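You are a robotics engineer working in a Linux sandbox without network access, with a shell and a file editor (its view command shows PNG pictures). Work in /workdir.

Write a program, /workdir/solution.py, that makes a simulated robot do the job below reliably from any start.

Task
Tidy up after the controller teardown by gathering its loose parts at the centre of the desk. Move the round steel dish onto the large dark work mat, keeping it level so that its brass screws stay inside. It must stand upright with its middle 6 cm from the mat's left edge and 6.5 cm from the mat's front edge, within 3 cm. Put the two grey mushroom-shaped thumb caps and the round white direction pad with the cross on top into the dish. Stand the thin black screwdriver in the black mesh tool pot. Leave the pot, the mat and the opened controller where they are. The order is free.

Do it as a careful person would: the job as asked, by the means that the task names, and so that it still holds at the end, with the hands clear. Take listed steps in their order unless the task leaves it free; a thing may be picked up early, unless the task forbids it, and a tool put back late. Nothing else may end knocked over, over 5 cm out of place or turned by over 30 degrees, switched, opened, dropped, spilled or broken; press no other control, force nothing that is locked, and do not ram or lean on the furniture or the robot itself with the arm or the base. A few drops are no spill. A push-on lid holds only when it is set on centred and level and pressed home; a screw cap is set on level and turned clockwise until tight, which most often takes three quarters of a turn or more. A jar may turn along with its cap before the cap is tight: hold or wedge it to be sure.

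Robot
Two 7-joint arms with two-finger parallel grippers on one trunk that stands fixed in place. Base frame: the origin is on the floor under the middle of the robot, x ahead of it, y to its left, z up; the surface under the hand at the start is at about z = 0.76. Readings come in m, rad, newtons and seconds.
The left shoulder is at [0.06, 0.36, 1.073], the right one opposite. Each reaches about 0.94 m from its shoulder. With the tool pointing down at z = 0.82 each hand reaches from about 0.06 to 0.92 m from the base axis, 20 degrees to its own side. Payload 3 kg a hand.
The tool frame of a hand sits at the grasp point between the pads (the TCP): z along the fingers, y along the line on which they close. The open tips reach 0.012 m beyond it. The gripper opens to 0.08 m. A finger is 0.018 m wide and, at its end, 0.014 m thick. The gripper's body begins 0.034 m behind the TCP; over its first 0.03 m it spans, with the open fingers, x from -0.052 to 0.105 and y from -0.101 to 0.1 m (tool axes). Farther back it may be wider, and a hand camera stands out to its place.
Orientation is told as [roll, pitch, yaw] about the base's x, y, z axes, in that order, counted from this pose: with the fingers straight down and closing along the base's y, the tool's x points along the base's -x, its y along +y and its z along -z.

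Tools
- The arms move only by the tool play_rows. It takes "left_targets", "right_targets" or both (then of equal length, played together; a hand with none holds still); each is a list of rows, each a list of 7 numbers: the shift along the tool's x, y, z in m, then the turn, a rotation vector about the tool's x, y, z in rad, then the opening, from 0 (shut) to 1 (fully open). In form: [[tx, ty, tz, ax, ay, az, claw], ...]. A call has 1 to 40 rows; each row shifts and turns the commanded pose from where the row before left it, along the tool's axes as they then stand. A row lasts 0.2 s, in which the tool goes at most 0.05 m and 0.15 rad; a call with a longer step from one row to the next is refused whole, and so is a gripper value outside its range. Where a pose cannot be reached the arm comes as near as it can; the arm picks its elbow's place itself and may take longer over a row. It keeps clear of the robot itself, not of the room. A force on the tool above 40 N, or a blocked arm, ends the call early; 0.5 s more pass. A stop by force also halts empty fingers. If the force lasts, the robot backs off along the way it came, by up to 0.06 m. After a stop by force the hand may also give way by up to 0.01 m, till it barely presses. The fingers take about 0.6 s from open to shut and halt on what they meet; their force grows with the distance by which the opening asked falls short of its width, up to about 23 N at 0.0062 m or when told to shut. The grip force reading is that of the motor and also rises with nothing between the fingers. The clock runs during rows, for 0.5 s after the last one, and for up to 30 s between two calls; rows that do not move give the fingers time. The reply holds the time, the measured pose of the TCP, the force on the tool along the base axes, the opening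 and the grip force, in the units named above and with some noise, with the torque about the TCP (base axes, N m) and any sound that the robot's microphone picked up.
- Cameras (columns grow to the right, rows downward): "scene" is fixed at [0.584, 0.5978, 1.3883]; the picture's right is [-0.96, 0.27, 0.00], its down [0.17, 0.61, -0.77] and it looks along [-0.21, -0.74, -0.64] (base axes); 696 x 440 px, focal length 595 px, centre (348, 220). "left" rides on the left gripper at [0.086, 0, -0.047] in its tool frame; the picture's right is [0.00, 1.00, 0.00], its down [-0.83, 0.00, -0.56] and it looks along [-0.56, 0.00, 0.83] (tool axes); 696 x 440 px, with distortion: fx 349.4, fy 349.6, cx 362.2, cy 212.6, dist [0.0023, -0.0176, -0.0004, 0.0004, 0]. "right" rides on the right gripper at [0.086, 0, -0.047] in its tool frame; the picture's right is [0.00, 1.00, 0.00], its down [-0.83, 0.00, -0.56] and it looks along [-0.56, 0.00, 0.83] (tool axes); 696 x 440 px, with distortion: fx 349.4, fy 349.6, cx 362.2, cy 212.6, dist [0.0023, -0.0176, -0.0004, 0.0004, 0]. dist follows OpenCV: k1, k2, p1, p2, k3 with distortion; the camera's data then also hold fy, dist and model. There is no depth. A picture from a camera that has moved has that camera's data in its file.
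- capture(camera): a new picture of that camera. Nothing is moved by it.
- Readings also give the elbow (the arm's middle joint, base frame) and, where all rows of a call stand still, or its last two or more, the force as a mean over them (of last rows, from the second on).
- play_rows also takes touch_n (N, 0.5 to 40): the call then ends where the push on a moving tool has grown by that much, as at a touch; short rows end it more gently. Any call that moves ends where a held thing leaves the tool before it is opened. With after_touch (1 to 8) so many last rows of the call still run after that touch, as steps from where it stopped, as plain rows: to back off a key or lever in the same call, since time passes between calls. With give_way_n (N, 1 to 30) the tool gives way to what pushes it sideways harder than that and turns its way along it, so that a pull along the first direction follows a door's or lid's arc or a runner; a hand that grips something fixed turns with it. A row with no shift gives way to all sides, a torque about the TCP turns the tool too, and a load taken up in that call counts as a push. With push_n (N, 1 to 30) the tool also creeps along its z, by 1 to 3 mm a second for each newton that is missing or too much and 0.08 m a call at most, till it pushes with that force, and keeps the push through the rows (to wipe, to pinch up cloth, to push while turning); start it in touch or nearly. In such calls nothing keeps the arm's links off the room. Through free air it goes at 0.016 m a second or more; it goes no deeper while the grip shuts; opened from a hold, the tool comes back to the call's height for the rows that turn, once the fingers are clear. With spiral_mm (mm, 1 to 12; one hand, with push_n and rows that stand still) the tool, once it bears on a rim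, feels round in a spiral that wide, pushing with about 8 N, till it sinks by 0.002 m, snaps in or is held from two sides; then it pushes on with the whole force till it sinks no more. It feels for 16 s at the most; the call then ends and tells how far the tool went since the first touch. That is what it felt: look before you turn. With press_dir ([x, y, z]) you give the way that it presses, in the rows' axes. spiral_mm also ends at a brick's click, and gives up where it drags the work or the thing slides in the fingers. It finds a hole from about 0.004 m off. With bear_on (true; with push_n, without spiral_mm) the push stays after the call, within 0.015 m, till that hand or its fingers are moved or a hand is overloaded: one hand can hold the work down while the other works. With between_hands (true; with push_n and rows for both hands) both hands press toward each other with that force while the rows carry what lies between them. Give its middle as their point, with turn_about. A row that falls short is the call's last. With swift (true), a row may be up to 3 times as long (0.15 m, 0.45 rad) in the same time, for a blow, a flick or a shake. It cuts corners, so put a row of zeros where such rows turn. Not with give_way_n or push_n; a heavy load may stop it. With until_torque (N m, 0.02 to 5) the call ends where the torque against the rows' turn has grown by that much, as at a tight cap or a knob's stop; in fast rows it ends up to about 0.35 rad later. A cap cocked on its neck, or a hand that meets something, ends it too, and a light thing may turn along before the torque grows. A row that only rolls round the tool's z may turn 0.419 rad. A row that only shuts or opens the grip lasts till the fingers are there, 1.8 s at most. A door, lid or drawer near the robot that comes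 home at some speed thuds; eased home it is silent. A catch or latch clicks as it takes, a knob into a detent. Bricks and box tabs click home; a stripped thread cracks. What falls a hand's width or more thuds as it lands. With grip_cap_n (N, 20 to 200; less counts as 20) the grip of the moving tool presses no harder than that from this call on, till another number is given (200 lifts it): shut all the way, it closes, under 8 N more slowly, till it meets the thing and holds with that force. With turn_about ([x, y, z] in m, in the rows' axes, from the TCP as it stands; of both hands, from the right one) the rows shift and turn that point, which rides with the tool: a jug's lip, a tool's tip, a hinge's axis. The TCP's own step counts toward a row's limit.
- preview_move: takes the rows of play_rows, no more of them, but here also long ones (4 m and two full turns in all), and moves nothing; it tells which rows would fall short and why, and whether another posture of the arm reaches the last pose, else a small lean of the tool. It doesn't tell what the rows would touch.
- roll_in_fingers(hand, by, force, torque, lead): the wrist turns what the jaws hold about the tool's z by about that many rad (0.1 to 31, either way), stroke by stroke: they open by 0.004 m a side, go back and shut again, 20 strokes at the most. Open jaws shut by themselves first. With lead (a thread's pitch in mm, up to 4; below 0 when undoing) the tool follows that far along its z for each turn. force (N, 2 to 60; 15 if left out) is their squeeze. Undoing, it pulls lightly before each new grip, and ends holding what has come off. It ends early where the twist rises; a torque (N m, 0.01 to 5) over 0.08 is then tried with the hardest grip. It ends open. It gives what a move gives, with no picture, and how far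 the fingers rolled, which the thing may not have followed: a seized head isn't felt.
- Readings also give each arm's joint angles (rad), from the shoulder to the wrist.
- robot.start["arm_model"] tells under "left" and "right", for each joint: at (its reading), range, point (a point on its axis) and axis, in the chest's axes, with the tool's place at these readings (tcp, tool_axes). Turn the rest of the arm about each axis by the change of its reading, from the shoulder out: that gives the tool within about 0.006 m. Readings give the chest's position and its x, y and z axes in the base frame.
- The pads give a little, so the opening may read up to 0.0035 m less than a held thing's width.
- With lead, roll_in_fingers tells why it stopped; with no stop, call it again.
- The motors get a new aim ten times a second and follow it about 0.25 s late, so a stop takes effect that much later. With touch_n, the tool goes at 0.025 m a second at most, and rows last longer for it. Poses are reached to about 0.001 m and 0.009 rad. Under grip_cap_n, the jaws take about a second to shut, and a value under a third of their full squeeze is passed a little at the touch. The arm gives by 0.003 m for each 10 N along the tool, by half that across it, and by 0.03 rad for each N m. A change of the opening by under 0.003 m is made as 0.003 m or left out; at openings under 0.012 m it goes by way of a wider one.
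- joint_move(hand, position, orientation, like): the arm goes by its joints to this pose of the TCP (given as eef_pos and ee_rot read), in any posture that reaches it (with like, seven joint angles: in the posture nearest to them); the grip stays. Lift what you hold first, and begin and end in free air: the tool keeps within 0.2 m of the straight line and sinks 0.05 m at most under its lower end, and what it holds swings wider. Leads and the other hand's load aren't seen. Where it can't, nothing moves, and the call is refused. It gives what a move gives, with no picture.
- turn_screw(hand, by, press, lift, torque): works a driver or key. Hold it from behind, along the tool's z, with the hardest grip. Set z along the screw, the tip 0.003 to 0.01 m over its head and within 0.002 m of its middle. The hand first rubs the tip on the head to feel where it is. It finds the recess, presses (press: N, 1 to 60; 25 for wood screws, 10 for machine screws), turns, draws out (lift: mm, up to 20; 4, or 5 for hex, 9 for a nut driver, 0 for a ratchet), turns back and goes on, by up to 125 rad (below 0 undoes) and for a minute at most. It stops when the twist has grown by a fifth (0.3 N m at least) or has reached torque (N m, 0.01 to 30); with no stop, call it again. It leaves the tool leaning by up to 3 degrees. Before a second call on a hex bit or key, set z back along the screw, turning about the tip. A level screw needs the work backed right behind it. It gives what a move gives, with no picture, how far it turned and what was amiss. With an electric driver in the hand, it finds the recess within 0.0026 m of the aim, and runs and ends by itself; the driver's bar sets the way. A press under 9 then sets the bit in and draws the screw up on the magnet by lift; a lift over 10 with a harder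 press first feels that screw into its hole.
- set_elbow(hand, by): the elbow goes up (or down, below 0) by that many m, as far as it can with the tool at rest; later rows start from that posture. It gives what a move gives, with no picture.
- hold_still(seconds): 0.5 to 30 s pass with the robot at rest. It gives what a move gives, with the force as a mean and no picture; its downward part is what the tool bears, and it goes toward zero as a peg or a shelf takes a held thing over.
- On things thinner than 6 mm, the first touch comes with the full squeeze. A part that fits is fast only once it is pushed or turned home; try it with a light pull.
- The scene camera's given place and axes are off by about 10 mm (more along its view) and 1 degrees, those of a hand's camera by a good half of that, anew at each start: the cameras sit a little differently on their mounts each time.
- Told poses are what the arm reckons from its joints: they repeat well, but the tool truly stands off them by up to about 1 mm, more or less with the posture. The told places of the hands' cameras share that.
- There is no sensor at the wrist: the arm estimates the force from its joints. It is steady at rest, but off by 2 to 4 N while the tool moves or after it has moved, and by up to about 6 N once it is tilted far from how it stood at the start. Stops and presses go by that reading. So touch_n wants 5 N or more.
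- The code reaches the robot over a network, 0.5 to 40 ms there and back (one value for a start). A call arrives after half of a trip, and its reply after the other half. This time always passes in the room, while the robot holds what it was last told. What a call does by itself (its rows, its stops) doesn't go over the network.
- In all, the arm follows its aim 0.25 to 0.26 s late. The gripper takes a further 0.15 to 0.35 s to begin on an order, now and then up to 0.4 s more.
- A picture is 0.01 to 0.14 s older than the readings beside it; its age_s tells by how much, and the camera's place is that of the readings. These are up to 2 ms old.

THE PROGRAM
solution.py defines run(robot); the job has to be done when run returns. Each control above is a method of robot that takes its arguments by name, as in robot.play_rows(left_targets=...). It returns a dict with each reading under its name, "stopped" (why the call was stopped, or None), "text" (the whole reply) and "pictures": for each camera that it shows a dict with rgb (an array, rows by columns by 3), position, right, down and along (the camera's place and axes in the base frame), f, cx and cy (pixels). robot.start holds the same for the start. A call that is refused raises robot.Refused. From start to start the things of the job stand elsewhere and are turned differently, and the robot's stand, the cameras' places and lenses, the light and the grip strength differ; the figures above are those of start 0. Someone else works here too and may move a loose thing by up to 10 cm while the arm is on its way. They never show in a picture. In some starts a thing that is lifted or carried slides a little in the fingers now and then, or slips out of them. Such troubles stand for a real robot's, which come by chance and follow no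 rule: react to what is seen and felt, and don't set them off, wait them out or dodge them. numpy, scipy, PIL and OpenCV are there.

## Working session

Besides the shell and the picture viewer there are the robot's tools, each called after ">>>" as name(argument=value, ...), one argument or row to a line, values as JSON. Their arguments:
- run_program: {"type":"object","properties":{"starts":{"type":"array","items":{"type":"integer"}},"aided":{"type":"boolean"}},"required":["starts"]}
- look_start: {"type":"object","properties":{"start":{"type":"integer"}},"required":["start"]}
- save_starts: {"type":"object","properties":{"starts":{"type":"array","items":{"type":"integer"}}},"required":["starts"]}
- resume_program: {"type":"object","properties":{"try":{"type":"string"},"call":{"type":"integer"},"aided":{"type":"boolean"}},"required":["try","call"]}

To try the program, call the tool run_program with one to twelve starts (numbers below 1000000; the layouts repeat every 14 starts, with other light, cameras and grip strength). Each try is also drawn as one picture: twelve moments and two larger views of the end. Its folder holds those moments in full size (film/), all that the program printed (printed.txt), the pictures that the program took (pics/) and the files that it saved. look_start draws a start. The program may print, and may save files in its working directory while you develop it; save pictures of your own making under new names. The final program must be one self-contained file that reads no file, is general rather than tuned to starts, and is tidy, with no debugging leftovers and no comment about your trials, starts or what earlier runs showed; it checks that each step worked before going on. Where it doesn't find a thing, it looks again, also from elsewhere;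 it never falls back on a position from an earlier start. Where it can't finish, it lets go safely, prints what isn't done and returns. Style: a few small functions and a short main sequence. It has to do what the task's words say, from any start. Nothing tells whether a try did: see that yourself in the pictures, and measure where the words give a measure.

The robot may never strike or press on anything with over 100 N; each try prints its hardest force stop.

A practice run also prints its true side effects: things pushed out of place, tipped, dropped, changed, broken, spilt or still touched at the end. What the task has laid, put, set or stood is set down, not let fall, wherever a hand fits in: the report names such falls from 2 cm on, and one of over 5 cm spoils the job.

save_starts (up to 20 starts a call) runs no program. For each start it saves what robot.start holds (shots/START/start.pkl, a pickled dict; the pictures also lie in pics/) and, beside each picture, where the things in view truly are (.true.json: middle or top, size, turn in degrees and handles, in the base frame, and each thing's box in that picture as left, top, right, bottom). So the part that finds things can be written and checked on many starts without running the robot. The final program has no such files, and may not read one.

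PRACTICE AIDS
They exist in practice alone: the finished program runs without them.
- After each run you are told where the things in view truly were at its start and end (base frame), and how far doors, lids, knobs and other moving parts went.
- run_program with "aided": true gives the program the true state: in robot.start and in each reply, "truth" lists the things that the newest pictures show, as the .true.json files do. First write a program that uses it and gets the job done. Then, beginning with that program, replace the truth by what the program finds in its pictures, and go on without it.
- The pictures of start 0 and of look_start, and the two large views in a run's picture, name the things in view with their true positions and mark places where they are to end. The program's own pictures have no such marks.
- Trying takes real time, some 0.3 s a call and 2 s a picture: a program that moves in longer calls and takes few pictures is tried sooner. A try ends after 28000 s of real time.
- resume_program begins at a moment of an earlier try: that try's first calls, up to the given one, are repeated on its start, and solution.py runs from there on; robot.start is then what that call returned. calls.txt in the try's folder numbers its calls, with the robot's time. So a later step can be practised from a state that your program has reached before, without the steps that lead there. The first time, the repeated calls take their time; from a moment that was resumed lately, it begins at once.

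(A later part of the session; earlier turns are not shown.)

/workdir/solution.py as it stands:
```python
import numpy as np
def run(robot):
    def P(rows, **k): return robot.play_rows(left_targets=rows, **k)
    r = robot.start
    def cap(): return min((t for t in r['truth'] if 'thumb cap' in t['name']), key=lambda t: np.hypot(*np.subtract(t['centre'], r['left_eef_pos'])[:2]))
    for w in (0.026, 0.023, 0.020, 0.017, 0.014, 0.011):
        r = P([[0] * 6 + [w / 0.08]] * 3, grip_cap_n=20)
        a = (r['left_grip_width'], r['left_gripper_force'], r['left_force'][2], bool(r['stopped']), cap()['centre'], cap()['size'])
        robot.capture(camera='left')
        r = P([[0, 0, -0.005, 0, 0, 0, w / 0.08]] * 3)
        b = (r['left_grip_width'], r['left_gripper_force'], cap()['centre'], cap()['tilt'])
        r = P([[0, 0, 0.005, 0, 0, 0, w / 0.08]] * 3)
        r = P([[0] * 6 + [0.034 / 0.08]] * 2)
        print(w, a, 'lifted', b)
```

View /workdir/dev/g.png

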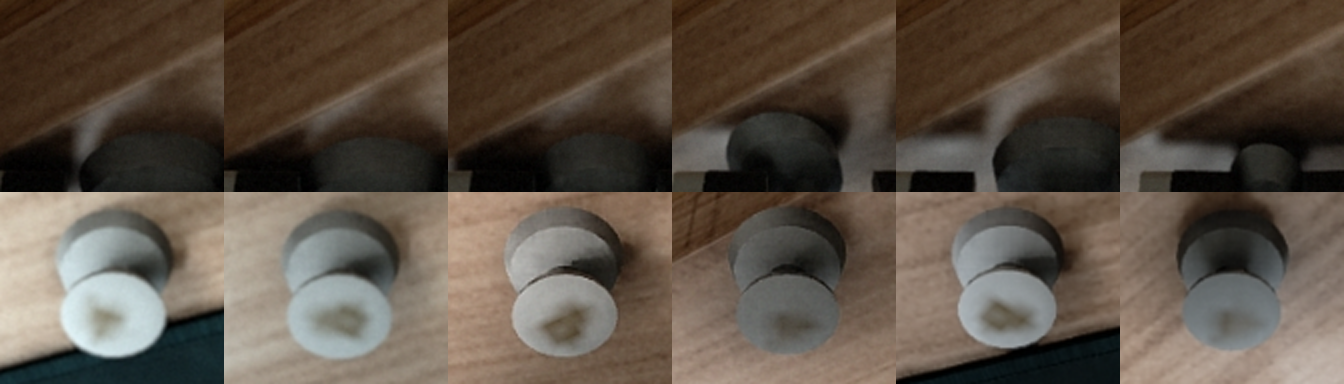

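```bash
cd /workdir && cat dev/build.sh && cat dev/hooks.py && sed -n 1,330p dev/main.py
```

```text
#!/bin/sh
cd /workdir
if [ "$1" = clean ]; then cp dev/main.py solution.py; else cat dev/main.py dev/hooks.py > solution.py; fi
python3 -m py_compile solution.py && wc -l dev/main.py


# ---- development hooks ----
import pickle as _pickle, sys as _sys, time as _time, traceback as _tb
np.set_printoptions(precision=3, suppress=True, linewidth=220)
_OUT = open("out.txt", "w")
_LOG, _TRUE, _S = [], {}, {}
_print = print
def print(*a):
    _print(*a); _print("PRINT", *a, file=_OUT, flush=True)
def _say(*a): _print(*a, file=_OUT, flush=True)
def _where():
    names = [f.name for f in _tb.extract_stack() if f.filename == __file_name__ and not f.name.startswith('_') and f.name not in ('call', 'run', 'persist', 'play', 'move', 'view', 'wrapped', '<module>')]
    return '/'.join(names)
__file_name__ = _where.__code__.co_filename
def _watch(r, hand):
    if 'truth' not in r: return
    new = {}
    caps = [t for t in r['truth'] if 'thumb cap' in t['name']]
    for key, name in dict(dish='screw dish', mat='black work mat', driver='precision screwdriver', pot='tool pot', pad='direction pad').items():
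        for t in r['truth']:
            if name in t['name']: new[key] = t
    if len(caps) == 2: new['cap0'], new['cap1'] = caps
    elif caps:
        ks = [k for k in ('cap0', 'cap1') if k in _TRUE]
        new[min(ks, key=lambda k: np.linalg.norm(np.subtract(_TRUE[k]['centre'], caps[0]['centre']))) if len(ks) == 2 else 'cap%d' % len(ks)] = caps[0]
    for k, t in new.items():
        if k in _TRUE and 'centre' in t and (np.linalg.norm(np.subtract(t['centre'], _TRUE[k]['centre'])) > 0.0025 or abs(t['tilt'] - _TRUE[k]['tilt']) > 2):
            p = _S.get(hand)
            _say('        T', k, t['centre'], 'yaw', t['yaw'], 'tilt', t['tilt'], 'in tool', None if p is None else (axes(p).T @ (t['centre'] - p[:3])))
        _TRUE[k] = t
class _Proxy:
    def __init__(self, robot): self._r, self.start, self.Refused, self.n = robot, robot.start, robot.Refused, 0
    def __getattr__(self, name):
        def call(**kw):
            hand = kw.get('camera') or kw.get('hand') or ('left' if 'left_targets' in kw else 'right')
            self.n += 1
            try: r = getattr(self._r, name)(**kw)
            except self.Refused as e:
                _say(self.n, name, 'REFUSED', e); raise
            if name == 'capture':
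                _watch(r, hand)
                _LOG.append(dict(tag=_where(), hand=hand, pic=r['pictures'][hand], truth={k: dict(v) for k, v in _TRUE.items()}, pose=_S.get(hand), n=self.n))
                _say(self.n, 'capture', len(_LOG) - 1, _where())
            elif name == 'preview_move':
                if 'in reach' not in r['text']: _say(self.n, 'preview', r['text'][:90].replace('\n', ' | '))
            else:
                _S[hand] = p = np.r_[r[hand + '_eef_pos'], np.degrees(r[hand + '_ee_rot'])]
                extra = {k: v for k, v in r.items() if not any(x in k for x in ['left_', 'right_', 'chest', 'time', 'text', 'stopped', 'truth', 'pictures', 'joints allow', 'stops so far'])}
                _say(self.n, f"{r['time']:.1f}", hand[0], _where(), p[:3], p[3:].round(), 'w', r[hand + '_grip_width'], 'F', np.round(r[hand + '_force']), 'q567', np.round(r[hand + '_joint angles'][4:], 1), r['stopped'] or '', str(extra)[:200] if extra else '')
                _watch(r, hand)
            return r
        return call
def _wrap(name):
    f = globals()[name]
    def wrapped(*a):
        _S['peak'] = []; out = f(*a)
        k = dict(find_dish='dish', find_pot='pot', find_driver='driver').get(name)
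        err = ''
        if k in _TRUE and out: err = ((out[0][:2] - _TRUE[k]['centre'][:2]) * 1000).round(1)
        if name == 'camera_mount': _S.setdefault('mounts', {})['left' if a[1][1] > 0 else 'right'] = out
        if name == 'find_parts' and _TRUE: err = [min(((p - _TRUE[k]['centre'][:2]) * 1000 for k in ('pad', 'cap0', 'cap1') if k in _TRUE), key=lambda e: np.hypot(*e)).round(1) for p in out]
        _say('     ', name, [np.round(p[:3], 3) for p in out] if isinstance(out, list) else out, 'score', _S['peak'], 'err', err)
        return out
    globals()[name] = wrapped
_peaks = peaks
def peaks(score, grid, least):
    _S['peak'] = np.sort(score[(score > 0.05) & (score == cv2.dilate(score, np.ones((25, 25))))])[::-1][:4].round(2); return _peaks(score, grid, least)
for _n in ('find_dish', 'find_pot', 'find_parts', 'find_driver', 'find_mat', 'find_controller', 'parts_in_dish', 'camera_mount', 'changed_area'): _wrap(_n)
_run = run
def run(robot):
    _watch(robot.start, 'left')
    try: _run(_Proxy(robot))
    except Exception:
        _say(_tb.format_exc()); raise
    finally:
        if len(_S.get('mounts', {})) == 2: _pickle.dump(_S['mounts'], open('mounts.pkl', 'wb'))
        _pickle.dump([{k: v for k, v in l.items() if k != 'pic'} | dict(pic={k: v for k, v in l['pic'].items()}) for l in _LOG], open('log.pkl', 'wb'))
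"""Put the thumb caps and the pad in the dish, the screwdriver in the pot and the dish on the mat.

Everything is found with the hand cameras. A place is (x, y) in the base frame, a height counts from the
desk top, and a pose is (x, y, z, roll, pitch, yaw) with its angles in degrees.
"""
import contextlib
import itertools

import cv2
import numpy as np
from scipy.optimize import least_squares
from scipy.spatial.transform import Rotation

DESK = 0.76
MAT = 0.003                                      # thickness of the mat
SAFE = 0.18                                      # height at which the hand clears all that it works with
PARTS = 3                                        # two thumb caps and the direction pad
TRIES = 5
CELL = 0.001                                     # grain of the plan views
FINGER_ROW = 305                                 # the fingers fill the picture below this row
CAMERA = np.array([0.086, 0, -0.048])            # in the tool frame
SIGHT = 24.4                                     # degrees from the tool's z to the middle of the free picture
FINGERTIP = np.array([0, 0, 0.0115])
HAND = np.array([point for box in (              # points on the fingers, the body, its box and the camera
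    ((-0.009, 0.009), (-0.035, -0.02, 0.02, 0.035), (0.011,)),
    ((-0.012, 0.012), (-0.046, 0, 0.046), (-0.015,)),
    ((-0.021, 0.021), np.linspace(-0.1, 0.1, 9), (-0.034, -0.12)),
    ((-0.052, 0.07, 0.108), (-0.02, 0.02), (-0.046,))) for point in itertools.product(*box)])

DISH_RINGS = {0.024: ((0.05, 0.8), (0.0535, -0.45)), 0.012: ((0.042, 0.25),)}  # height: (radius, weight)
POT_RINGS = {0.097: ((0.039, 0.55), (0.044, -0.3)), 0.004: ((0.038, 0.45),)}
PART_RADIUS = 0.0125
DRIVER_OUTLINE = (                               # handle, shaft and butt: (from, to, inner, outer) on it and off it
    ((-0.065, -0.005, 0, 0.006), (-0.065, -0.005, 0.008, 0.016)),
    ((0.005, 0.06, 0, 0.0025), (0.006, 0.066, 0.005, 0.012)),
    ((-0.068, -0.056, 0, 0.005), (-0.084, -0.072, 0, 0.005)))
DRIVER_TIP = np.array([0.0946, 0, 0.0662])       # in the tool frame, once the handle is gripped
GOAL = (0.065, 0.06)                             # the dish's middle from the mat's front and left edge
DISH_SIDE = 110                                  # bearing of the stretch of rim that is kept free for the fingers


class Trouble(Exception):
    """A step did not work."""


# Geometry

def heading(angle):
    return np.array([np.cos(np.radians(angle)), np.sin(np.radians(angle))])


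def bearing(way):
    return np.degrees(np.arctan2(way[1], way[0]))


def apart(a, b):
    return np.hypot(a[0] - b[0], a[1] - b[1])


def nearest(places, spot, within=np.inf):
    return min((p for p in places if apart(p, spot) < within), key=lambda p: apart(p, spot), default=None)


def pose_at(place, height, yaw, pitch=0, roll=0):
    return np.array([place[0], place[1], DESK + height, roll, pitch, yaw], float)


def axes(pose):
    return Rotation.from_euler("xyz", pose[3:], degrees=True).as_matrix() @ np.diag([-1.0, 1, -1])


def shifted(pose, x=0, y=0, z=0):
    return pose + [x, y, z, 0, 0, 0]


def raised(pose, height):
    return shifted(pose, z=max(0, DESK + height - pose[2]))


def placing(point, pose):
    """The pose that brings a point of the tool to where the given pose has the TCP."""
    return shifted(pose, *-axes(pose) @ point)


def viewpoint(place, distance, yaw, slant):
    sight = np.array([-np.sin(np.radians(SIGHT)), 0, np.cos(np.radians(SIGHT))])
    return placing(CAMERA + distance * sight, pose_at(place, 0, yaw, SIGHT - slant))


def steps(poses, stride, turn):
    """Short steps through the poses, with a halt at each corner."""
    path = []
    for a, b in zip(poses, poses[1:]):
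        count = int(max(np.linalg.norm((b - a)[:3]) / stride, np.abs(b - a)[3:].sum() / turn)) + 1
        if np.abs(b - a).max() > 1e-6:
            path += list(np.linspace(a, b, count + 1))
    return path or list(poses)


def clearance(poses, obstacles):
    """The least gap between the hand at these poses and upright cylinders (place, radius, height)."""
    points = np.vstack([pose[:3] + HAND @ axes(pose).T for pose in poses]).T
    return min((np.maximum(apart(points, place) - radius, points[2] - DESK - height).min()
                for place, radius, height in obstacles), default=1)


# Seeing

def square(centre, half):
    ticks = np.arange(-round(half / CELL), round(half / CELL) + 1) * CELL
    return np.dstack(np.meshgrid(centre[0] + ticks, centre[1] + ticks, indexing="ij"))


def blur(image, sigma):
    return cv2.GaussianBlur(image, (0, 0), sigma)


def morph(image, operation, size):
    return cv2.morphologyEx(np.float32(image), operation, cv2.getStructuringElement(cv2.MORPH_ELLIPSE, (size, size)))


def correlate(image, kernel):
    return cv2.filter2D(np.float32(image), -1, np.float32(kernel), borderType=cv2.BORDER_CONSTANT)


def blobs(mask, gap, width):
    """The patches of a mask, largest first, with narrow gaps filled and thin bits removed."""
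    count, labels = cv2.connectedComponents(np.uint8(morph(morph(mask, cv2.MORPH_CLOSE, gap), cv2.MORPH_OPEN, width)))
    return sorted((labels == k for k in range(1, count)), key=lambda blob: -blob.sum())


def peaks(score, grid, least):
    """The summits of a score map that reach this much, highest first."""
    summits = (score > least) & (score == cv2.dilate(score, np.ones((25, 25))))
    return list(grid[summits][np.argsort(-score[summits])])


class View:
    """A hand camera's picture, which can be redrawn as a plan of the desk at any height."""

    def __init__(self, picture, mount):
        self.picture = picture
        self.remount(mount)
        distance = (DESK - self.place[2]) / self.frame[2, 2]
        self.grid = square(self.place + distance * self.frame[:, 2], min(0.9 * abs(distance), 0.3))

    def remount(self, mount):
        """Allow for the shift and turn by which the camera sits off its told place."""
        frame = np.column_stack([self.picture[key] for key in ("right", "down", "along")])
        self.place = self.picture["position"] + frame @ mount[:3]
        self.frame = frame @ Rotation.from_rotvec(mount[3:]).as_matrix()

    def rays(self, places, height=0):
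        return (np.insert(places, 2, DESK + height, axis=-1) - self.place) @ self.frame

    def on_desk(self, rays):
        rays = rays @ self.frame.T
        return self.place[:2] + rays[:, :2] * (DESK - self.place[2]) / rays[:, 2:]

    def plan(self, height, sigma=1.2):
        """The logarithm of red, green and blue over the grid, and which cells are in sight."""
        picture, rays = self.picture, self.rays(self.grid, height)
        x, y = np.moveaxis(rays[..., :2] / np.maximum(rays[..., 2:], 1e-3), -1, 0)
        k1, k2, p1, p2, k3 = picture.get("dist", np.zeros(5))
        r2 = np.minimum(x * x + y * y, 2.5)
        gain = 1 + r2 * (k1 + r2 * (k2 + r2 * k3)) + 2 * (p1 * y + p2 * x)
        u = np.float32((x * gain + p2 * r2) * picture["f"] + picture["cx"])
        v = np.float32((y * gain + p1 * r2) * picture.get("fy", picture["f"]) + picture["cy"])
        seen = (u > 1) & (u < picture["rgb"].shape[1] - 2) & (v > 1) & (v < FINGER_ROW) & (self.grid[..., 0] > 0.28)
        rgb = cv2.remap(np.float32(picture["rgb"]), u, v, cv2.INTER_LINEAR, borderMode=cv2.BORDER_REPLICATE)
        return np.moveaxis(np.log(blur(rgb, sigma) + 1.5), -1, 0), seen

    def colours(self, height):
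        """Lightness and warmth (red over green and blue), both counted from the wood nearby."""
        logs, seen = self.plan(height)
        light, warmth = logs.mean(0), logs[0] - logs[1:].mean(0)
        wood = bright = seen & (light >= np.percentile(light[seen], 90) - 0.8)
        for _ in range(2):
            share = cv2.blur(np.float32(wood), (81, 81)) + 0.1
            both = [x - (cv2.blur(wood * x, (81, 81)) + 0.1 * np.median(x[bright])) / share for x in (light, warmth)]
            wood = bright & (np.abs(both[1]) < 0.09)
        return *both, seen


def grain_matches(a, b, reach, half=14):
    """Pairs of places at which two views on the same grid show the same patch of the desk."""
    (first, seen_a), (second, seen_b) = a.plan(0, 0.8), b.plan(0, 0.8)
    first, second = (light - blur(light, 5) for light in (first.max(0), second.max(0)))
    shared, wide = cv2.erode(np.uint8(seen_a & seen_b), np.ones((2 * half + 1,) * 2)), half + reach
    for i, j in itertools.product(range(wide, len(first) - wide, half), repeat=2):
        if shared[i, j]:
            fit = cv2.matchTemplate(second[i - wide:i + wide + 1, j - wide:j + wide + 1],
                                    first[i - half:i + half + 1, j - half:j + half + 1], cv2.TM_CCOEFF_NORMED)
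            best = k, n = np.unravel_index(fit.argmax(), fit.shape)
            if fit[best] > 0.6 and 0 < min(best) and max(best) < 2 * reach:
                rest = [(p - r) / (2 * (p - 2 * q + r) - 1e-9) for p, q, r in (fit[k - 1:k + 2, n], fit[k, n - 1:n + 2])]
                yield a.grid[i, j], a.grid[i, j] + CELL * (np.add(best, rest) - reach)


def camera_mount(views, spot):
    """The camera's shift and turn on the hand for which its views of the wood grain agree."""
    def misfit(mount):
        for view in views:
            view.remount(mount)
        gaps = [(a.on_desk(rays_a) - b.on_desk(rays_b)).ravel() for a, rays_a, b, rays_b in pairs]
        return np.concatenate([*gaps, 0.1 * mount[:3], 0.05 * mount[3:]])

    mount = np.zeros(6)
    for view in views:
        view.grid = square(spot, 0.27)
    for reach in (26, 4):
        pairs = []
        for a, b in itertools.combinations(views, 2):
            places = np.reshape(list(grain_matches(a, b, reach)), (-1, 2, 2))
            pairs.append((a, a.rays(places[:, 0]), b, b.rays(places[:, 1])))
        for loss in ("soft_l1", "cauchy"):
            mount = least_squares(misfit, mount, loss=loss, f_scale=0.0005).x
    return mount


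def roundness(view, rings, floor=0):
    """For each cell, how well the edges around it follow these rings."""
    offset, score = square((0, 0), 0.058) @ [1, 1j], 0
    for height, circles in rings.items():
        logs, seen = view.plan(floor + height, 0.7)
        tones = logs.mean(0), 5 * blur(logs[0] - logs[1:].mean(0), 0.7)
        slopes = np.array([cv2.Sobel(tone, -1, 0, 1) + 1j * cv2.Sobel(tone, -1, 1, 0) for tone in tones])
        edges = seen * (slopes ** 2).sum(0) / ((np.abs(slopes) ** 2).sum(0) + 0.5)
        bands = [(np.exp(-((np.abs(offset) - radius) / 0.0013) ** 2), weight) for radius, weight in circles]
        kernel = sum(weight * band / band.sum() for band, weight in bands) * np.exp(2j * np.angle(offset))
        score = score + correlate(edges.real, kernel.real) + correlate(edges.imag, kernel.imag)
    return score


def find_dish(view, strictness=1):
    score = np.maximum(roundness(view, DISH_RINGS), roundness(view, DISH_RINGS, MAT))
    return peaks(score, view.grid, 0.3 * strictness)


def find_pot(view, strictness=1):
    return peaks(roundness(view, POT_RINGS), view.grid, 0.38 * strictness)


def find_parts(view, strictness=1):
    """Grey or white things of the size of a thumb cap, placed by the edge that faces the camera."""
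    light, warmth, seen = view.colours(0.002)
    inside = morph(np.pad(seen, 1), cv2.MORPH_ERODE, 7)[1:-1, 1:-1]
    places = []
    for blob in blobs(seen & (light > -1.2) & (warmth < -0.1) & (warmth > -0.5), 7, 11):
        cells = view.grid[blob]
        middle = cells.mean(0)
        short, long = sorted(cv2.minAreaRect(np.float32(cells))[1])
        slant, away = apart(middle, view.place) / (view.place[2] - DESK), heading(bearing(middle - view.place[:2]))
        contrast = np.median(np.abs(warmth[morph(blob, cv2.MORPH_DILATE, 13) > blob] - np.median(warmth[blob])))
        if inside[blob].all() and contrast > 0.1 and 0.019 * strictness < short < 0.032 and long < 0.035 + 0.02 * slant:
            places.append(middle + (((cells - middle) @ away).min() + PART_RADIUS - 0.001) * away)
    return places


def find_driver(view, strictness=1):
    """The lying screwdriver's middle and the bearing of its tip: it is duller than wood and than the mat."""
    light, warmth, seen = view.colours(0.009)
    logs, _ = view.plan(0.009)
    teal = logs[1:].mean(0) - logs[0]
    mat = np.median(np.append(teal[seen & (teal > 0.35)], 0.55))
    black = np.clip(np.minimum((mat - teal - 0.12) / 0.18, (-0.06 - warmth) / 0.1), 0, 1)
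    black = np.where(seen, black * (logs.mean(0) > 1.8) * (light < -0.1), 0.3)[::2, ::2]
    offset, found = square((0, 0), 0.086)[::2, ::2], []
    for angle in range(0, 360, 4):
        along, across = offset @ heading(angle), np.abs(offset @ heading(angle + 90))
        masks = [[(along > start) & (along < end) & (across >= inner) & (across < outer)
                  for start, end, inner, outer in boxes] for boxes in DRIVER_OUTLINE]
        scores = [correlate(black, on / on.sum() - off / off.sum()) for on, off in masks]
        found.append((np.min(scores, 0) + np.mean(scores, 0)) / 2)
    turned = np.dstack([view.grid[::2, ::2], 4 * np.argmax(found, 0)])
    return peaks(np.max(found, 0), turned, 0.55 * strictness)


def find_mat(view):
    """The dish's goal, followed by the corners of the mat as far as it is in sight."""
    light, warmth, seen = view.colours(MAT)
    for blob in blobs(seen & (light < -0.8) & (warmth < -0.35), 5, 25)[:1]:
        corners = cv2.boxPoints(cv2.minAreaRect(np.float32(view.grid[blob])))
        corners = np.roll(corners, -np.argmax(corners @ [-1, 1]), 0)
        right, back = sorted(corners[[1, 3]] - corners[0], key=lambda side: side[1])
        if np.hypot(*right) > 0.2 and np.hypot(*back) > 0.1 and seen[apart(view.grid.T, corners[0]).T < 0.012].sum() > 430:
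            goal = corners[0] + GOAL[0] * heading(bearing(back)) + GOAL[1] * heading(bearing(right))
            return [np.append(goal, corners)]
    return []


def find_controller(view):
    (red, green, blue), _ = view.plan(0.04)
    return [view.grid[blob].mean(0) for blob in blobs(np.minimum(red, blue) > green + 0.3, 21, 31)[:1]]


def parts_in_dish(view, dish):
    """Discs whose lightness drops sharply all round, which tells them from the glints of the steel."""
    def at(radius, angle):
        return np.roll(light, np.int32(np.round(radius * heading(angle))), (0, 1))

    view.grid = square(dish, 0.05)
    light = morph(view.plan(0.027, 0.7)[0].mean(0), cv2.MORPH_CLOSE, 7)
    drops = [np.max([at(r, angle) - at(r + 3, angle) for r in range(7, 13)], 0) for angle in range(0, 360, 20)]
    score = blur(np.clip(drops, 0, 0.5).mean(0), 1.5) * (apart(view.grid.T, dish).T < 0.035)
    return peaks(np.float32(score), view.grid, 0.345)


def changed_area(before, after, place, radius, height):
    """How much of a level disc looks different in two views, in square metres."""
    before.grid = after.grid = square(place, radius)
    change = np.abs(before.plan(height, 2)[0].mean(0) - after.plan(height, 2)[0].mean(0))
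    return ((change > 0.35) & (apart(after.grid.T, place).T < radius)).sum() * CELL ** 2


# Moving

class Arm:
    def __init__(self, robot, name, side):
        self.robot, self.name, self.side = robot, name, side
        self.reply, self.opening, self.yaw = robot.start, 0.08, 0
        self.posture = self.read("joint angles")
        self.mount, self.views, self.trail = np.zeros(6), [], []

    def read(self, key):
        return self.reply[f"{self.name}_{key}"]

    def pose(self):
        pose = np.append(self.read("eef_pos"), np.degrees(self.read("ee_rot")))
        pose[5] += 360 * round((self.yaw - pose[5]) / 360)
```

```bash
cd /workdir && sed -n 330,700p dev/main.py
```

```text
        pose[5] += 360 * round((self.yaw - pose[5]) / 360)
        return pose

    def azimuth(self, place):
        """The bearing of a place from this arm's shoulder."""
        return bearing(place[:2] - np.array([0.06, 0.36 * self.side]))

    def rows(self, path):
        turns = [Rotation.from_matrix(axes(a).T @ axes(b)).as_rotvec() for a, b in zip(path, path[1:])]
        return [[*map(float, axes(a).T @ (b - a)[:3]), *map(float, turn), self.opening / 0.08]
                for a, b, turn in zip(path, path[1:], turns)]

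    def play(self, rows, **options):
        self.reply = self.robot.play_rows(**{f"{self.name}_targets": rows}, **options)
        return self.reply["stopped"]

    def move(self, *poses, stride=0.04, turn=8, slack=0.006, **options):
        """Go through the poses and end within slack of the last. Only an awaited touch may stop the move."""
        path = steps([self.pose(), *poses], stride, turn)
        for first in range(0, len(path) - 1, 40):
            piece = path[first:first + 41]
            stopped = self.play(self.rows(piece), **options)
            reached = min(range(len(piece)), key=lambda k: np.linalg.norm(piece[k][:3] - self.read("eef_pos")))
            self.yaw = piece[reached if stopped else -1][5]
            self.trail += piece[:reached + 1]
            if stopped and "as much as was asked" not in stopped:
                raise Trouble(stopped)
            if stopped:
                break
        error = self.pose() - poses[-1]
        if np.linalg.norm(error[:3]) > slack or np.abs(error[3:]).max() > 600 * slack:
            raise Trouble(f"the {self.name} hand did not get there")

    def route(self, pose):
        """Over the things on the desk, and round the corner nearer the robot, as the lamp stands at the back."""
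        start, end = raised(self.pose(), SAFE), raised(pose, SAFE)
        near, far = sorted((start, end), key=lambda each: each[0])
        return start, shifted(far, x=near[0] - far[0]), end, pose

    def travel(self, pose, **options):
        self.move(*self.route(pose), **options)

    def reaches(self, pose):
        rows = self.rows(steps([self.pose(), *self.route(pose)], 0.2, 60))
        return "in reach" in self.robot.preview_move(**{f"{self.name}_targets": rows})["text"]

    def choose(self, poses, obstacles):
        """The first of the poses that keeps clear of the obstacles and is in reach."""
        for margin, pose in itertools.product((0.015, 0.002), poses):
            if clearance([pose], obstacles) > margin and self.reaches(pose):
                return pose
        raise Trouble(f"the {self.name} hand has no way to get at it")

    def grip(self, *openings, **options):
        self.opening = openings[-1]
        self.play([[0, 0, 0, 0, 0, 0, opening / 0.08] for opening in (*openings, self.opening)], **options)

    def take(self, force, least, most):
        """Shut the fingers and check that they hold something of the right width."""
        self.grip(most, 0, grip_cap_n=force)
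        self.trail = []
        if not least < self.read("grip_width") < most:
            raise Trouble("the fingers missed it")

    def release(self):
        """Open a little and draw the fingers out lengthwise."""
        self.grip(min(max(self.read("grip_width") + 0.012, self.opening), 0.08))
        self.trail = []
        self.move(shifted(placing([0, 0, 0.055], self.pose()), z=0.015), stride=0.012, slack=0.03)

    def recover(self):
        """Take what is still held back the way it came, let go, and untwist the arm in free air."""
        if self.opening == 0 and self.read("grip_width") > 0.001 and self.trail:
            self.move(*self.trail[::-1], stride=0.02, slack=1)
        if self.pose()[2] < DESK + SAFE:
            self.release()
        self.move(raised(self.pose(), SAFE), slack=1)
        self.park()

    def park(self):
        pose = pose_at((0.38, 0.4 * self.side), 0.33, 0)
        self.travel(pose, slack=1)
        if np.abs(np.subtract(self.read("joint angles"), self.posture))[4] > 1.5:
            self.reply = self.robot.joint_move(hand=self.name, position=list(pose[:3]), orientation=[0, 0, 0], like=self.posture)

    def view(self):
        self.views.append(View(self.robot.capture(camera=self.name)["pictures"][self.name], self.mount))
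        return self.views[-1]

    def look_at(self, place, distance=0.27):
        """A view from above, more slanted the farther away the place is."""
        pose = viewpoint(place, distance, 0, np.interp(place[0], (0.42, 0.7), (8, 30)))
        pose[0] = min(pose[0], np.interp(pose[1], (-0.28, -0.2), (0.57, 0.75)))
        self.travel(pose, slack=1)
        return self.view()

    def survey(self):
        """Look over this side of the desk from three directions and learn how the camera sits on the hand."""
        spot = (0.48, 0.2 * self.side)
        for distance, yaw, slant in ((0.33, 55 * self.side, 28), (0.38, 0, 6), (0.33, -55 * self.side, 28)):
            self.move(viewpoint(spot, distance, yaw, slant), slack=1)
            self.view()
        self.mount = camera_mount(self.views[-3:], spot)
        self.views = [View(view.picture, self.mount) for view in self.views[-3:]]

    def seek(self, finder, *hints):
        """Find a thing from right above: at the hinted places first, then all over this arm's part of the desk."""
        sweep = [(x, y * self.side) for y, xs in ((0.3, (0.42, 0.56, 0.7)), (0, (0.7, 0.56, 0.42))) for x in xs]
        for spot, distance in [(hint, 0.27) for hint in hints] + [(spot, 0.33) for spot in sweep]:
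            for _ in range(3):
                found = nearest(finder(self.look_at(spot, distance)), spot)
                if found is None:
                    break
                if apart(found, spot) < 0.03 and distance < 0.3:
                    return found
                spot, distance = found, 0.27
        raise Trouble("it is nowhere to be seen")

    def close_in(self, finder, place, approach, slack):
        """Approach a thing and look again from there; if it has been moved meanwhile, follow it."""
        for _ in range(TRIES):
            pose = approach(place)
            if nearest(finder(self.view(), 0.6), place, slack) is not None:
                return place, pose
            place = self.seek(finder, place)
        raise Trouble("it is not where it was seen")


# The job

class Desk:
    """Where things were last seen."""

    def __init__(self, left, right):
        right.park()
        left.park()
        right.survey()
        self.pot = right.seek(find_pot, *sightings(right.views, find_pot))
        self.pot_top = 0.098
        self.drivers = sightings(right.views, find_driver)
        right.park()
        left.survey()
        self.mat = left.seek(find_mat, (0.68, 0.03))
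        self.controller = sightings(left.views[-1:], find_controller)
        self.dish = left.seek(self.dishes, *sightings(left.views, self.dishes))
        self.parts = sorted(sightings(right.views + left.views, self.loose_parts), key=lambda part: apart(part, self.dish))
        self.in_dish = []

    def floor(self, place):
        outline = np.float32(self.mat[2:]).reshape(4, 2)
        return MAT if cv2.pointPolygonTest(outline, (float(place[0]), float(place[1])), True) > -0.01 else 0

    def through_pot(self, view, place):
        ray = np.linspace(place, place + (view.place[:2] - place) * self.pot_top / (view.place[2] - DESK), 10)
        return nearest(ray, self.pot, 0.04) is not None

    def dishes(self, view, strictness=1):
        return [dish for dish in find_dish(view, strictness) if not self.through_pot(view, dish)]

    def loose_parts(self, view, strictness=1):
        """Parts outside the dish, on the working area in front of the controller."""
        return [part for part in find_parts(view, strictness) if not self.through_pot(view, part)
                and apart(part, self.dish) > 0.06 and part[0] < self.mat[0] + 0.04 and part[1] > -0.3]

    def room_in_dish(self, radius, side):
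        return min([0.024] + [apart(radius * heading(side), part) for part in self.in_dish])

    def tall_things(self):
        return [(self.pot, 0.045, self.pot_top)] + [(place, 0.07, 0.045) for place in self.controller]

    def things_beside(self, spot):
        small = [(self.dish, 0.05, 0.024)] + [(part, PART_RADIUS, 0.02) for part in self.parts]
        return self.tall_things() + [thing for thing in small if apart(thing[0], spot) > 0.02]


def sightings(views, finder):
    """The different places at which the finder sees its thing in these views."""
    places = []
    for place in itertools.chain(*map(finder, views[::-1])):
        if nearest(places, place, 0.02) is None:
            places.append(place)
    return places


def pick_part(arm, desk):
    def approach(part):
        yaws = arm.azimuth(part) + np.array(sorted(range(-165, 91, 15), key=lambda turn: abs(turn - 10)))
        grasp = arm.choose([pose_at(part, desk.floor(part) + height, yaw, lean)
                            for lean, height in ((0, 0.0135), (-20, 0.0155)) for yaw in yaws], desk.things_beside(part))
        arm.opening = 0.042
        arm.travel(placing([0, 0, 0.066], grasp))
        return grasp

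    part = arm.seek(desk.loose_parts, *desk.parts)
    desk.parts = [each for each in desk.parts if apart(each, part) > 0.02] + [part]
    part, grasp = arm.close_in(desk.loose_parts, part, approach, 0.007)
    arm.move(grasp, stride=0.006, touch_n=10, slack=0.004)
    arm.take(20, 0.004, 0.03)
    desk.parts = [each for each in desk.parts if apart(each, part) > 0.02]


def drop_off_part(arm, desk):
    """Carry the part as low as the pot allows and set it down on a free spot in the dish."""
    def approach(dish):
        hover = pose_at(dish + 0.025 * heading(yaw), 0.065, yaw)
        for height in (0.06, 0.08, 0.13, SAFE):
            route = raised(arm.pose(), height), raised(hover, height), hover
            if clearance(steps(route[:2], 0.01, 5), desk.tall_things()) > 0.008:
                break
        arm.move(*route, stride=0.03)

    side = max(DISH_SIDE + np.array([180, 75, -75, 0]), key=lambda side: desk.room_in_dish(0.02, side))
    yaw = (side + 110) % 180 - 110
    desk.dish, _ = arm.close_in(desk.dishes, desk.dish, approach, 0.007)
    slot = pose_at(desk.dish + 0.02 * heading(side), desk.floor(desk.dish) + 0.029, yaw)
    arm.move(raised(slot, 0.06))
    arm.move(slot, stride=0.005, touch_n=10, slack=0.015)
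    arm.opening = 0.032
    arm.release()


def look_into_dish(arm, desk):
    desk.dish = arm.seek(desk.dishes, desk.dish)
    desk.in_dish = [part - desk.dish for part in parts_in_dish(arm.views[-1], desk.dish)]


def gather_parts(arm, desk):
    look_into_dish(arm, desk)
    while (count := len(desk.in_dish)) < PARTS:
        pick_part(arm, desk)
        drop_off_part(arm, desk)
        look_into_dish(arm, desk)
        if len(desk.in_dish) <= count:
            raise Trouble("the part is not in the dish")


def pick_driver(arm, desk):
    """Grip the handle near its end, leaning back, so that the screwdriver can be turned upright."""
    def approach(driver):
        way = heading(driver[2])
        yaw = min((driver[2] - 180 + 125) % 360 - 125, 225)
        grasp = pose_at(driver[:2] - 0.049 * way, desk.floor(driver) + 0.016, yaw, 30)
        arm.opening = 0.04
        arm.travel(shifted(grasp, *-0.015 * way, 0.095))
        return grasp

    desk.drivers = [arm.seek(find_driver, *desk.drivers, desk.mat[:2] - [0, 0.17])]
    _, grasp = arm.close_in(find_driver, desk.drivers[0], approach, 0.015)
    arm.move(shifted(grasp, z=0.025))
    arm.move(grasp, stride=0.005, touch_n=8, slack=0.004)
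    arm.take(200, 0.008, 0.015)


def stand_driver(arm, desk):
    def approach(pot):
        yaw = arm.azimuth(pot) - 85
        arm.travel(pose_at(pot + 0.055 * heading(yaw), 0.17, yaw, 30))
        return yaw

    def tip_at(aside, height, pitch):
        return placing(DRIVER_TIP, pose_at(desk.pot + aside * heading(yaw), height, yaw, pitch))

    desk.pot = arm.seek(find_pot, desk.pot)
    empty = arm.views[-1]
    pick_driver(arm, desk)
    desk.pot, yaw = arm.close_in(find_pot, desk.pot, approach, 0.012)
    arm.move(tip_at(-0.04, 0.13, 0), tip_at(-0.015, 0.122, -30), tip_at(0, 0.12, -60))
    arm.move(tip_at(0, 0.075, -60), tip_at(0.012, 0.03, -49), stride=0.02)
    arm.move(tip_at(0.012, -0.006, -49), stride=0.003, touch_n=6, slack=0.03)
    arm.view()
    arm.release()
    desk.pot_top = 0.145
    desk.pot = arm.seek(find_pot, desk.pot)
    if changed_area(empty, arm.views[-1], desk.pot, 0.034, 0.098) < 0.0001:
        raise Trouble("the screwdriver is not in the pot")


def move_dish(arm, desk):
    """Pinch the dish's flared wall with the hand leaning out, which holds it level, and carry it just off the desk."""
    def hold(place, rise, lean, side):
        return placing(FINGERTIP, pose_at(place[:2] + 0.0445 * heading(side), 0.015 + rise, side - 90, roll=-lean))

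    def approach(dish):
        sides = sorted(DISH_SIDE + np.array([0, 20, -20, 40, -40, 60]), key=lambda side: -desk.room_in_dish(0.037, side))
        grasp = arm.choose([hold(dish, desk.floor(dish), 29, side) for side in sides], desk.tall_things())
        arm.opening = 0.016
        arm.travel(placing([0, 0, 0.045], grasp))
        return grasp

    look_into_dish(arm, desk)
    dish, grasp = arm.close_in(desk.dishes, desk.dish, approach, 0.007)
    desk.dish, side = dish, grasp[5] + 90
    arm.move(grasp, stride=0.005, touch_n=7, slack=0.004)
    arm.take(200, 0.0005, 0.007)
    arm.move(hold(dish, desk.floor(dish) + 0.004, 32, side), hold(dish, 0.013, 33, side), stride=0.003, turn=1)
    arm.move(hold(desk.mat, 0.013, 33, side), stride=0.015)
    arm.move(hold(desk.mat, MAT + 0.004, 32, side), hold(desk.mat, MAT, 29, side), stride=0.002, turn=1)
    arm.release()
    desk.dish = desk.mat[:2]
    look_into_dish(arm, desk)
    if apart(desk.dish, desk.mat) > 0.015:
        raise Trouble("the dish is not at its place")


def persist(what, step, arm, desk):
    """Try a step until it has worked, letting go safely after each failure."""
    for _ in range(TRIES):
        try:
            step(arm, desk)
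            return arm.park()
        except (Trouble, arm.robot.Refused) as trouble:
            print(f"Trouble in {what}: {trouble}")
            with contextlib.suppress(Trouble, arm.robot.Refused):
                arm.recover()
    print("Not done:", what)


def run(robot):
    left, right = Arm(robot, "left", 1), Arm(robot, "right", -1)
    try:
        desk = Desk(left, right)
    except (Trouble, robot.Refused) as trouble:
        return print("Nothing is done, as the survey of the desk failed:", trouble)
    persist("putting the parts in the dish", gather_parts, left, desk)
    persist("standing the screwdriver in the pot", stand_driver, right, desk)
    persist("moving the dish onto the mat", move_dish, left, desk)
```

```bash
cd /workdir && diff solution.py dev/main.py | head -80; ls runs | tail -30; ls dev
```

```text
0a1,9
> """Put the thumb caps and the pad in the dish, the screwdriver in the pot and the dish on the mat.
> 
> Everything is found with the hand cameras. A place is (x, y) in the base frame, a height counts from the
> desk top, and a pose is (x, y, z, roll, pitch, yaw) with its angles in degrees.
> """
> import contextlib
> import itertools
> 
> import cv2
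1a11,646
> from scipy.optimize import least_squares
> from scipy.spatial.transform import Rotation
> 
> DESK = 0.76
> MAT = 0.003                                      # thickness of the mat
> SAFE = 0.18                                      # height at which the hand clears all that it works with
> PARTS = 3                                        # two thumb caps and the direction pad
> TRIES = 5
> CELL = 0.001                                     # grain of the plan views
> FINGER_ROW = 305                                 # the fingers fill the picture below this row
> CAMERA = np.array([0.086, 0, -0.048])            # in the tool frame
> SIGHT = 24.4                                     # degrees from the tool's z to the middle of the free picture
> FINGERTIP = np.array([0, 0, 0.0115])
> HAND = np.array([point for box in (              # points on the fingers, the body, its box and the camera
>     ((-0.009, 0.009), (-0.035, -0.02, 0.02, 0.035), (0.011,)),
>     ((-0.012, 0.012), (-0.046, 0, 0.046), (-0.015,)),
>     ((-0.021, 0.021), np.linspace(-0.1, 0.1, 9), (-0.034, -0.12)),
>     ((-0.052, 0.07, 0.108), (-0.02, 0.02), (-0.046,))) for point in itertools.product(*box)])
> 
> DISH_RINGS = {0.024: ((0.05, 0.8), (0.0535, -0.45)), 0.012: ((0.042, 0.25),)}  # height: (radius, weight)
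> POT_RINGS = {0.097: ((0.039, 0.55), (0.044, -0.3)), 0.004: ((0.038, 0.45),)}
> PART_RADIUS = 0.0125
> DRIVER_OUTLINE = (                               # handle, shaft and butt: (from, to, inner, outer) on it and off it
>     ((-0.065, -0.005, 0, 0.006), (-0.065, -0.005, 0.008, 0.016)),
>     ((0.005, 0.06, 0, 0.0025), (0.006, 0.066, 0.005, 0.012)),
>     ((-0.068, -0.056, 0, 0.005), (-0.084, -0.072, 0, 0.005)))
> DRIVER_TIP = np.array([0.0946, 0, 0.0662])       # in the tool frame, once the handle is gripped
> GOAL = (0.065, 0.06)                             # the dish's middle from the mat's front and left edge
> DISH_SIDE = 110                                  # bearing of the stretch of rim that is kept free for the fingers
> 
> 
> class Trouble(Exception):
>     """A step did not work."""
> 
> 
> # Geometry
> 
> def heading(angle):
>     return np.array([np.cos(np.radians(angle)), np.sin(np.radians(angle))])
> 
> 
> def bearing(way):
>     return np.degrees(np.arctan2(way[1], way[0]))
> 
> 
> def apart(a, b):
>     return np.hypot(a[0] - b[0], a[1] - b[1])
> 
> 
> def nearest(places, spot, within=np.inf):
>     return min((p for p in places if apart(p, spot) < within), key=lambda p: apart(p, spot), default=None)
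> 
> 
> def pose_at(place, height, yaw, pitch=0, roll=0):
>     return np.array([place[0], place[1], DESK + height, roll, pitch, yaw], float)
> 
> 
> def axes(pose):
>     return Rotation.from_euler("xyz", pose[3:], degrees=True).as_matrix() @ np.diag([-1.0, 1, -1])
> 
> 
> def shifted(pose, x=0, y=0, z=0):
>     return pose + [x, y, z, 0, 0, 0]
> 
> 
> def raised(pose, height):
>     return shifted(pose, z=max(0, DESK + height - pose[2]))
> 
> 
006_start0
006_start1
006_start2
006_start3
007_start3
008_start0
009_start20
009_start21
009_start22
009_start23
009_start24
009_start25
009_start26
009_start27
010_start26
011_start28
011_start29
011_start30
011_start31
011_start32
011_start33
011_start34
011_start35
011_start36
011_start37
011_start38
011_start39
012_start37
013_start37
014_start37
aided1.py
base.py
base2.py
build.sh
cal0.py
cams.py
data.py
data2.py
g.png
grid.py
hooks.py
m1.png
m2.png
m3.png
m4.png
m5.png
main.py
meas.py
meas2.py
mont.py
q0.npy
show.py
summ.py
summ2.py
t_cal.py
t_cal2.py
t_cal3.py
t_cal4.py
t_design.py
t_dish.py
t_drv.py
t_fp.py
t_hover.py
t_in.py
t_main.py
t_miss.py
t_parts.py
t_ring.py
t_ring2.py
t_ring3.py
t_round.py
vis0.py
vis1.py
```

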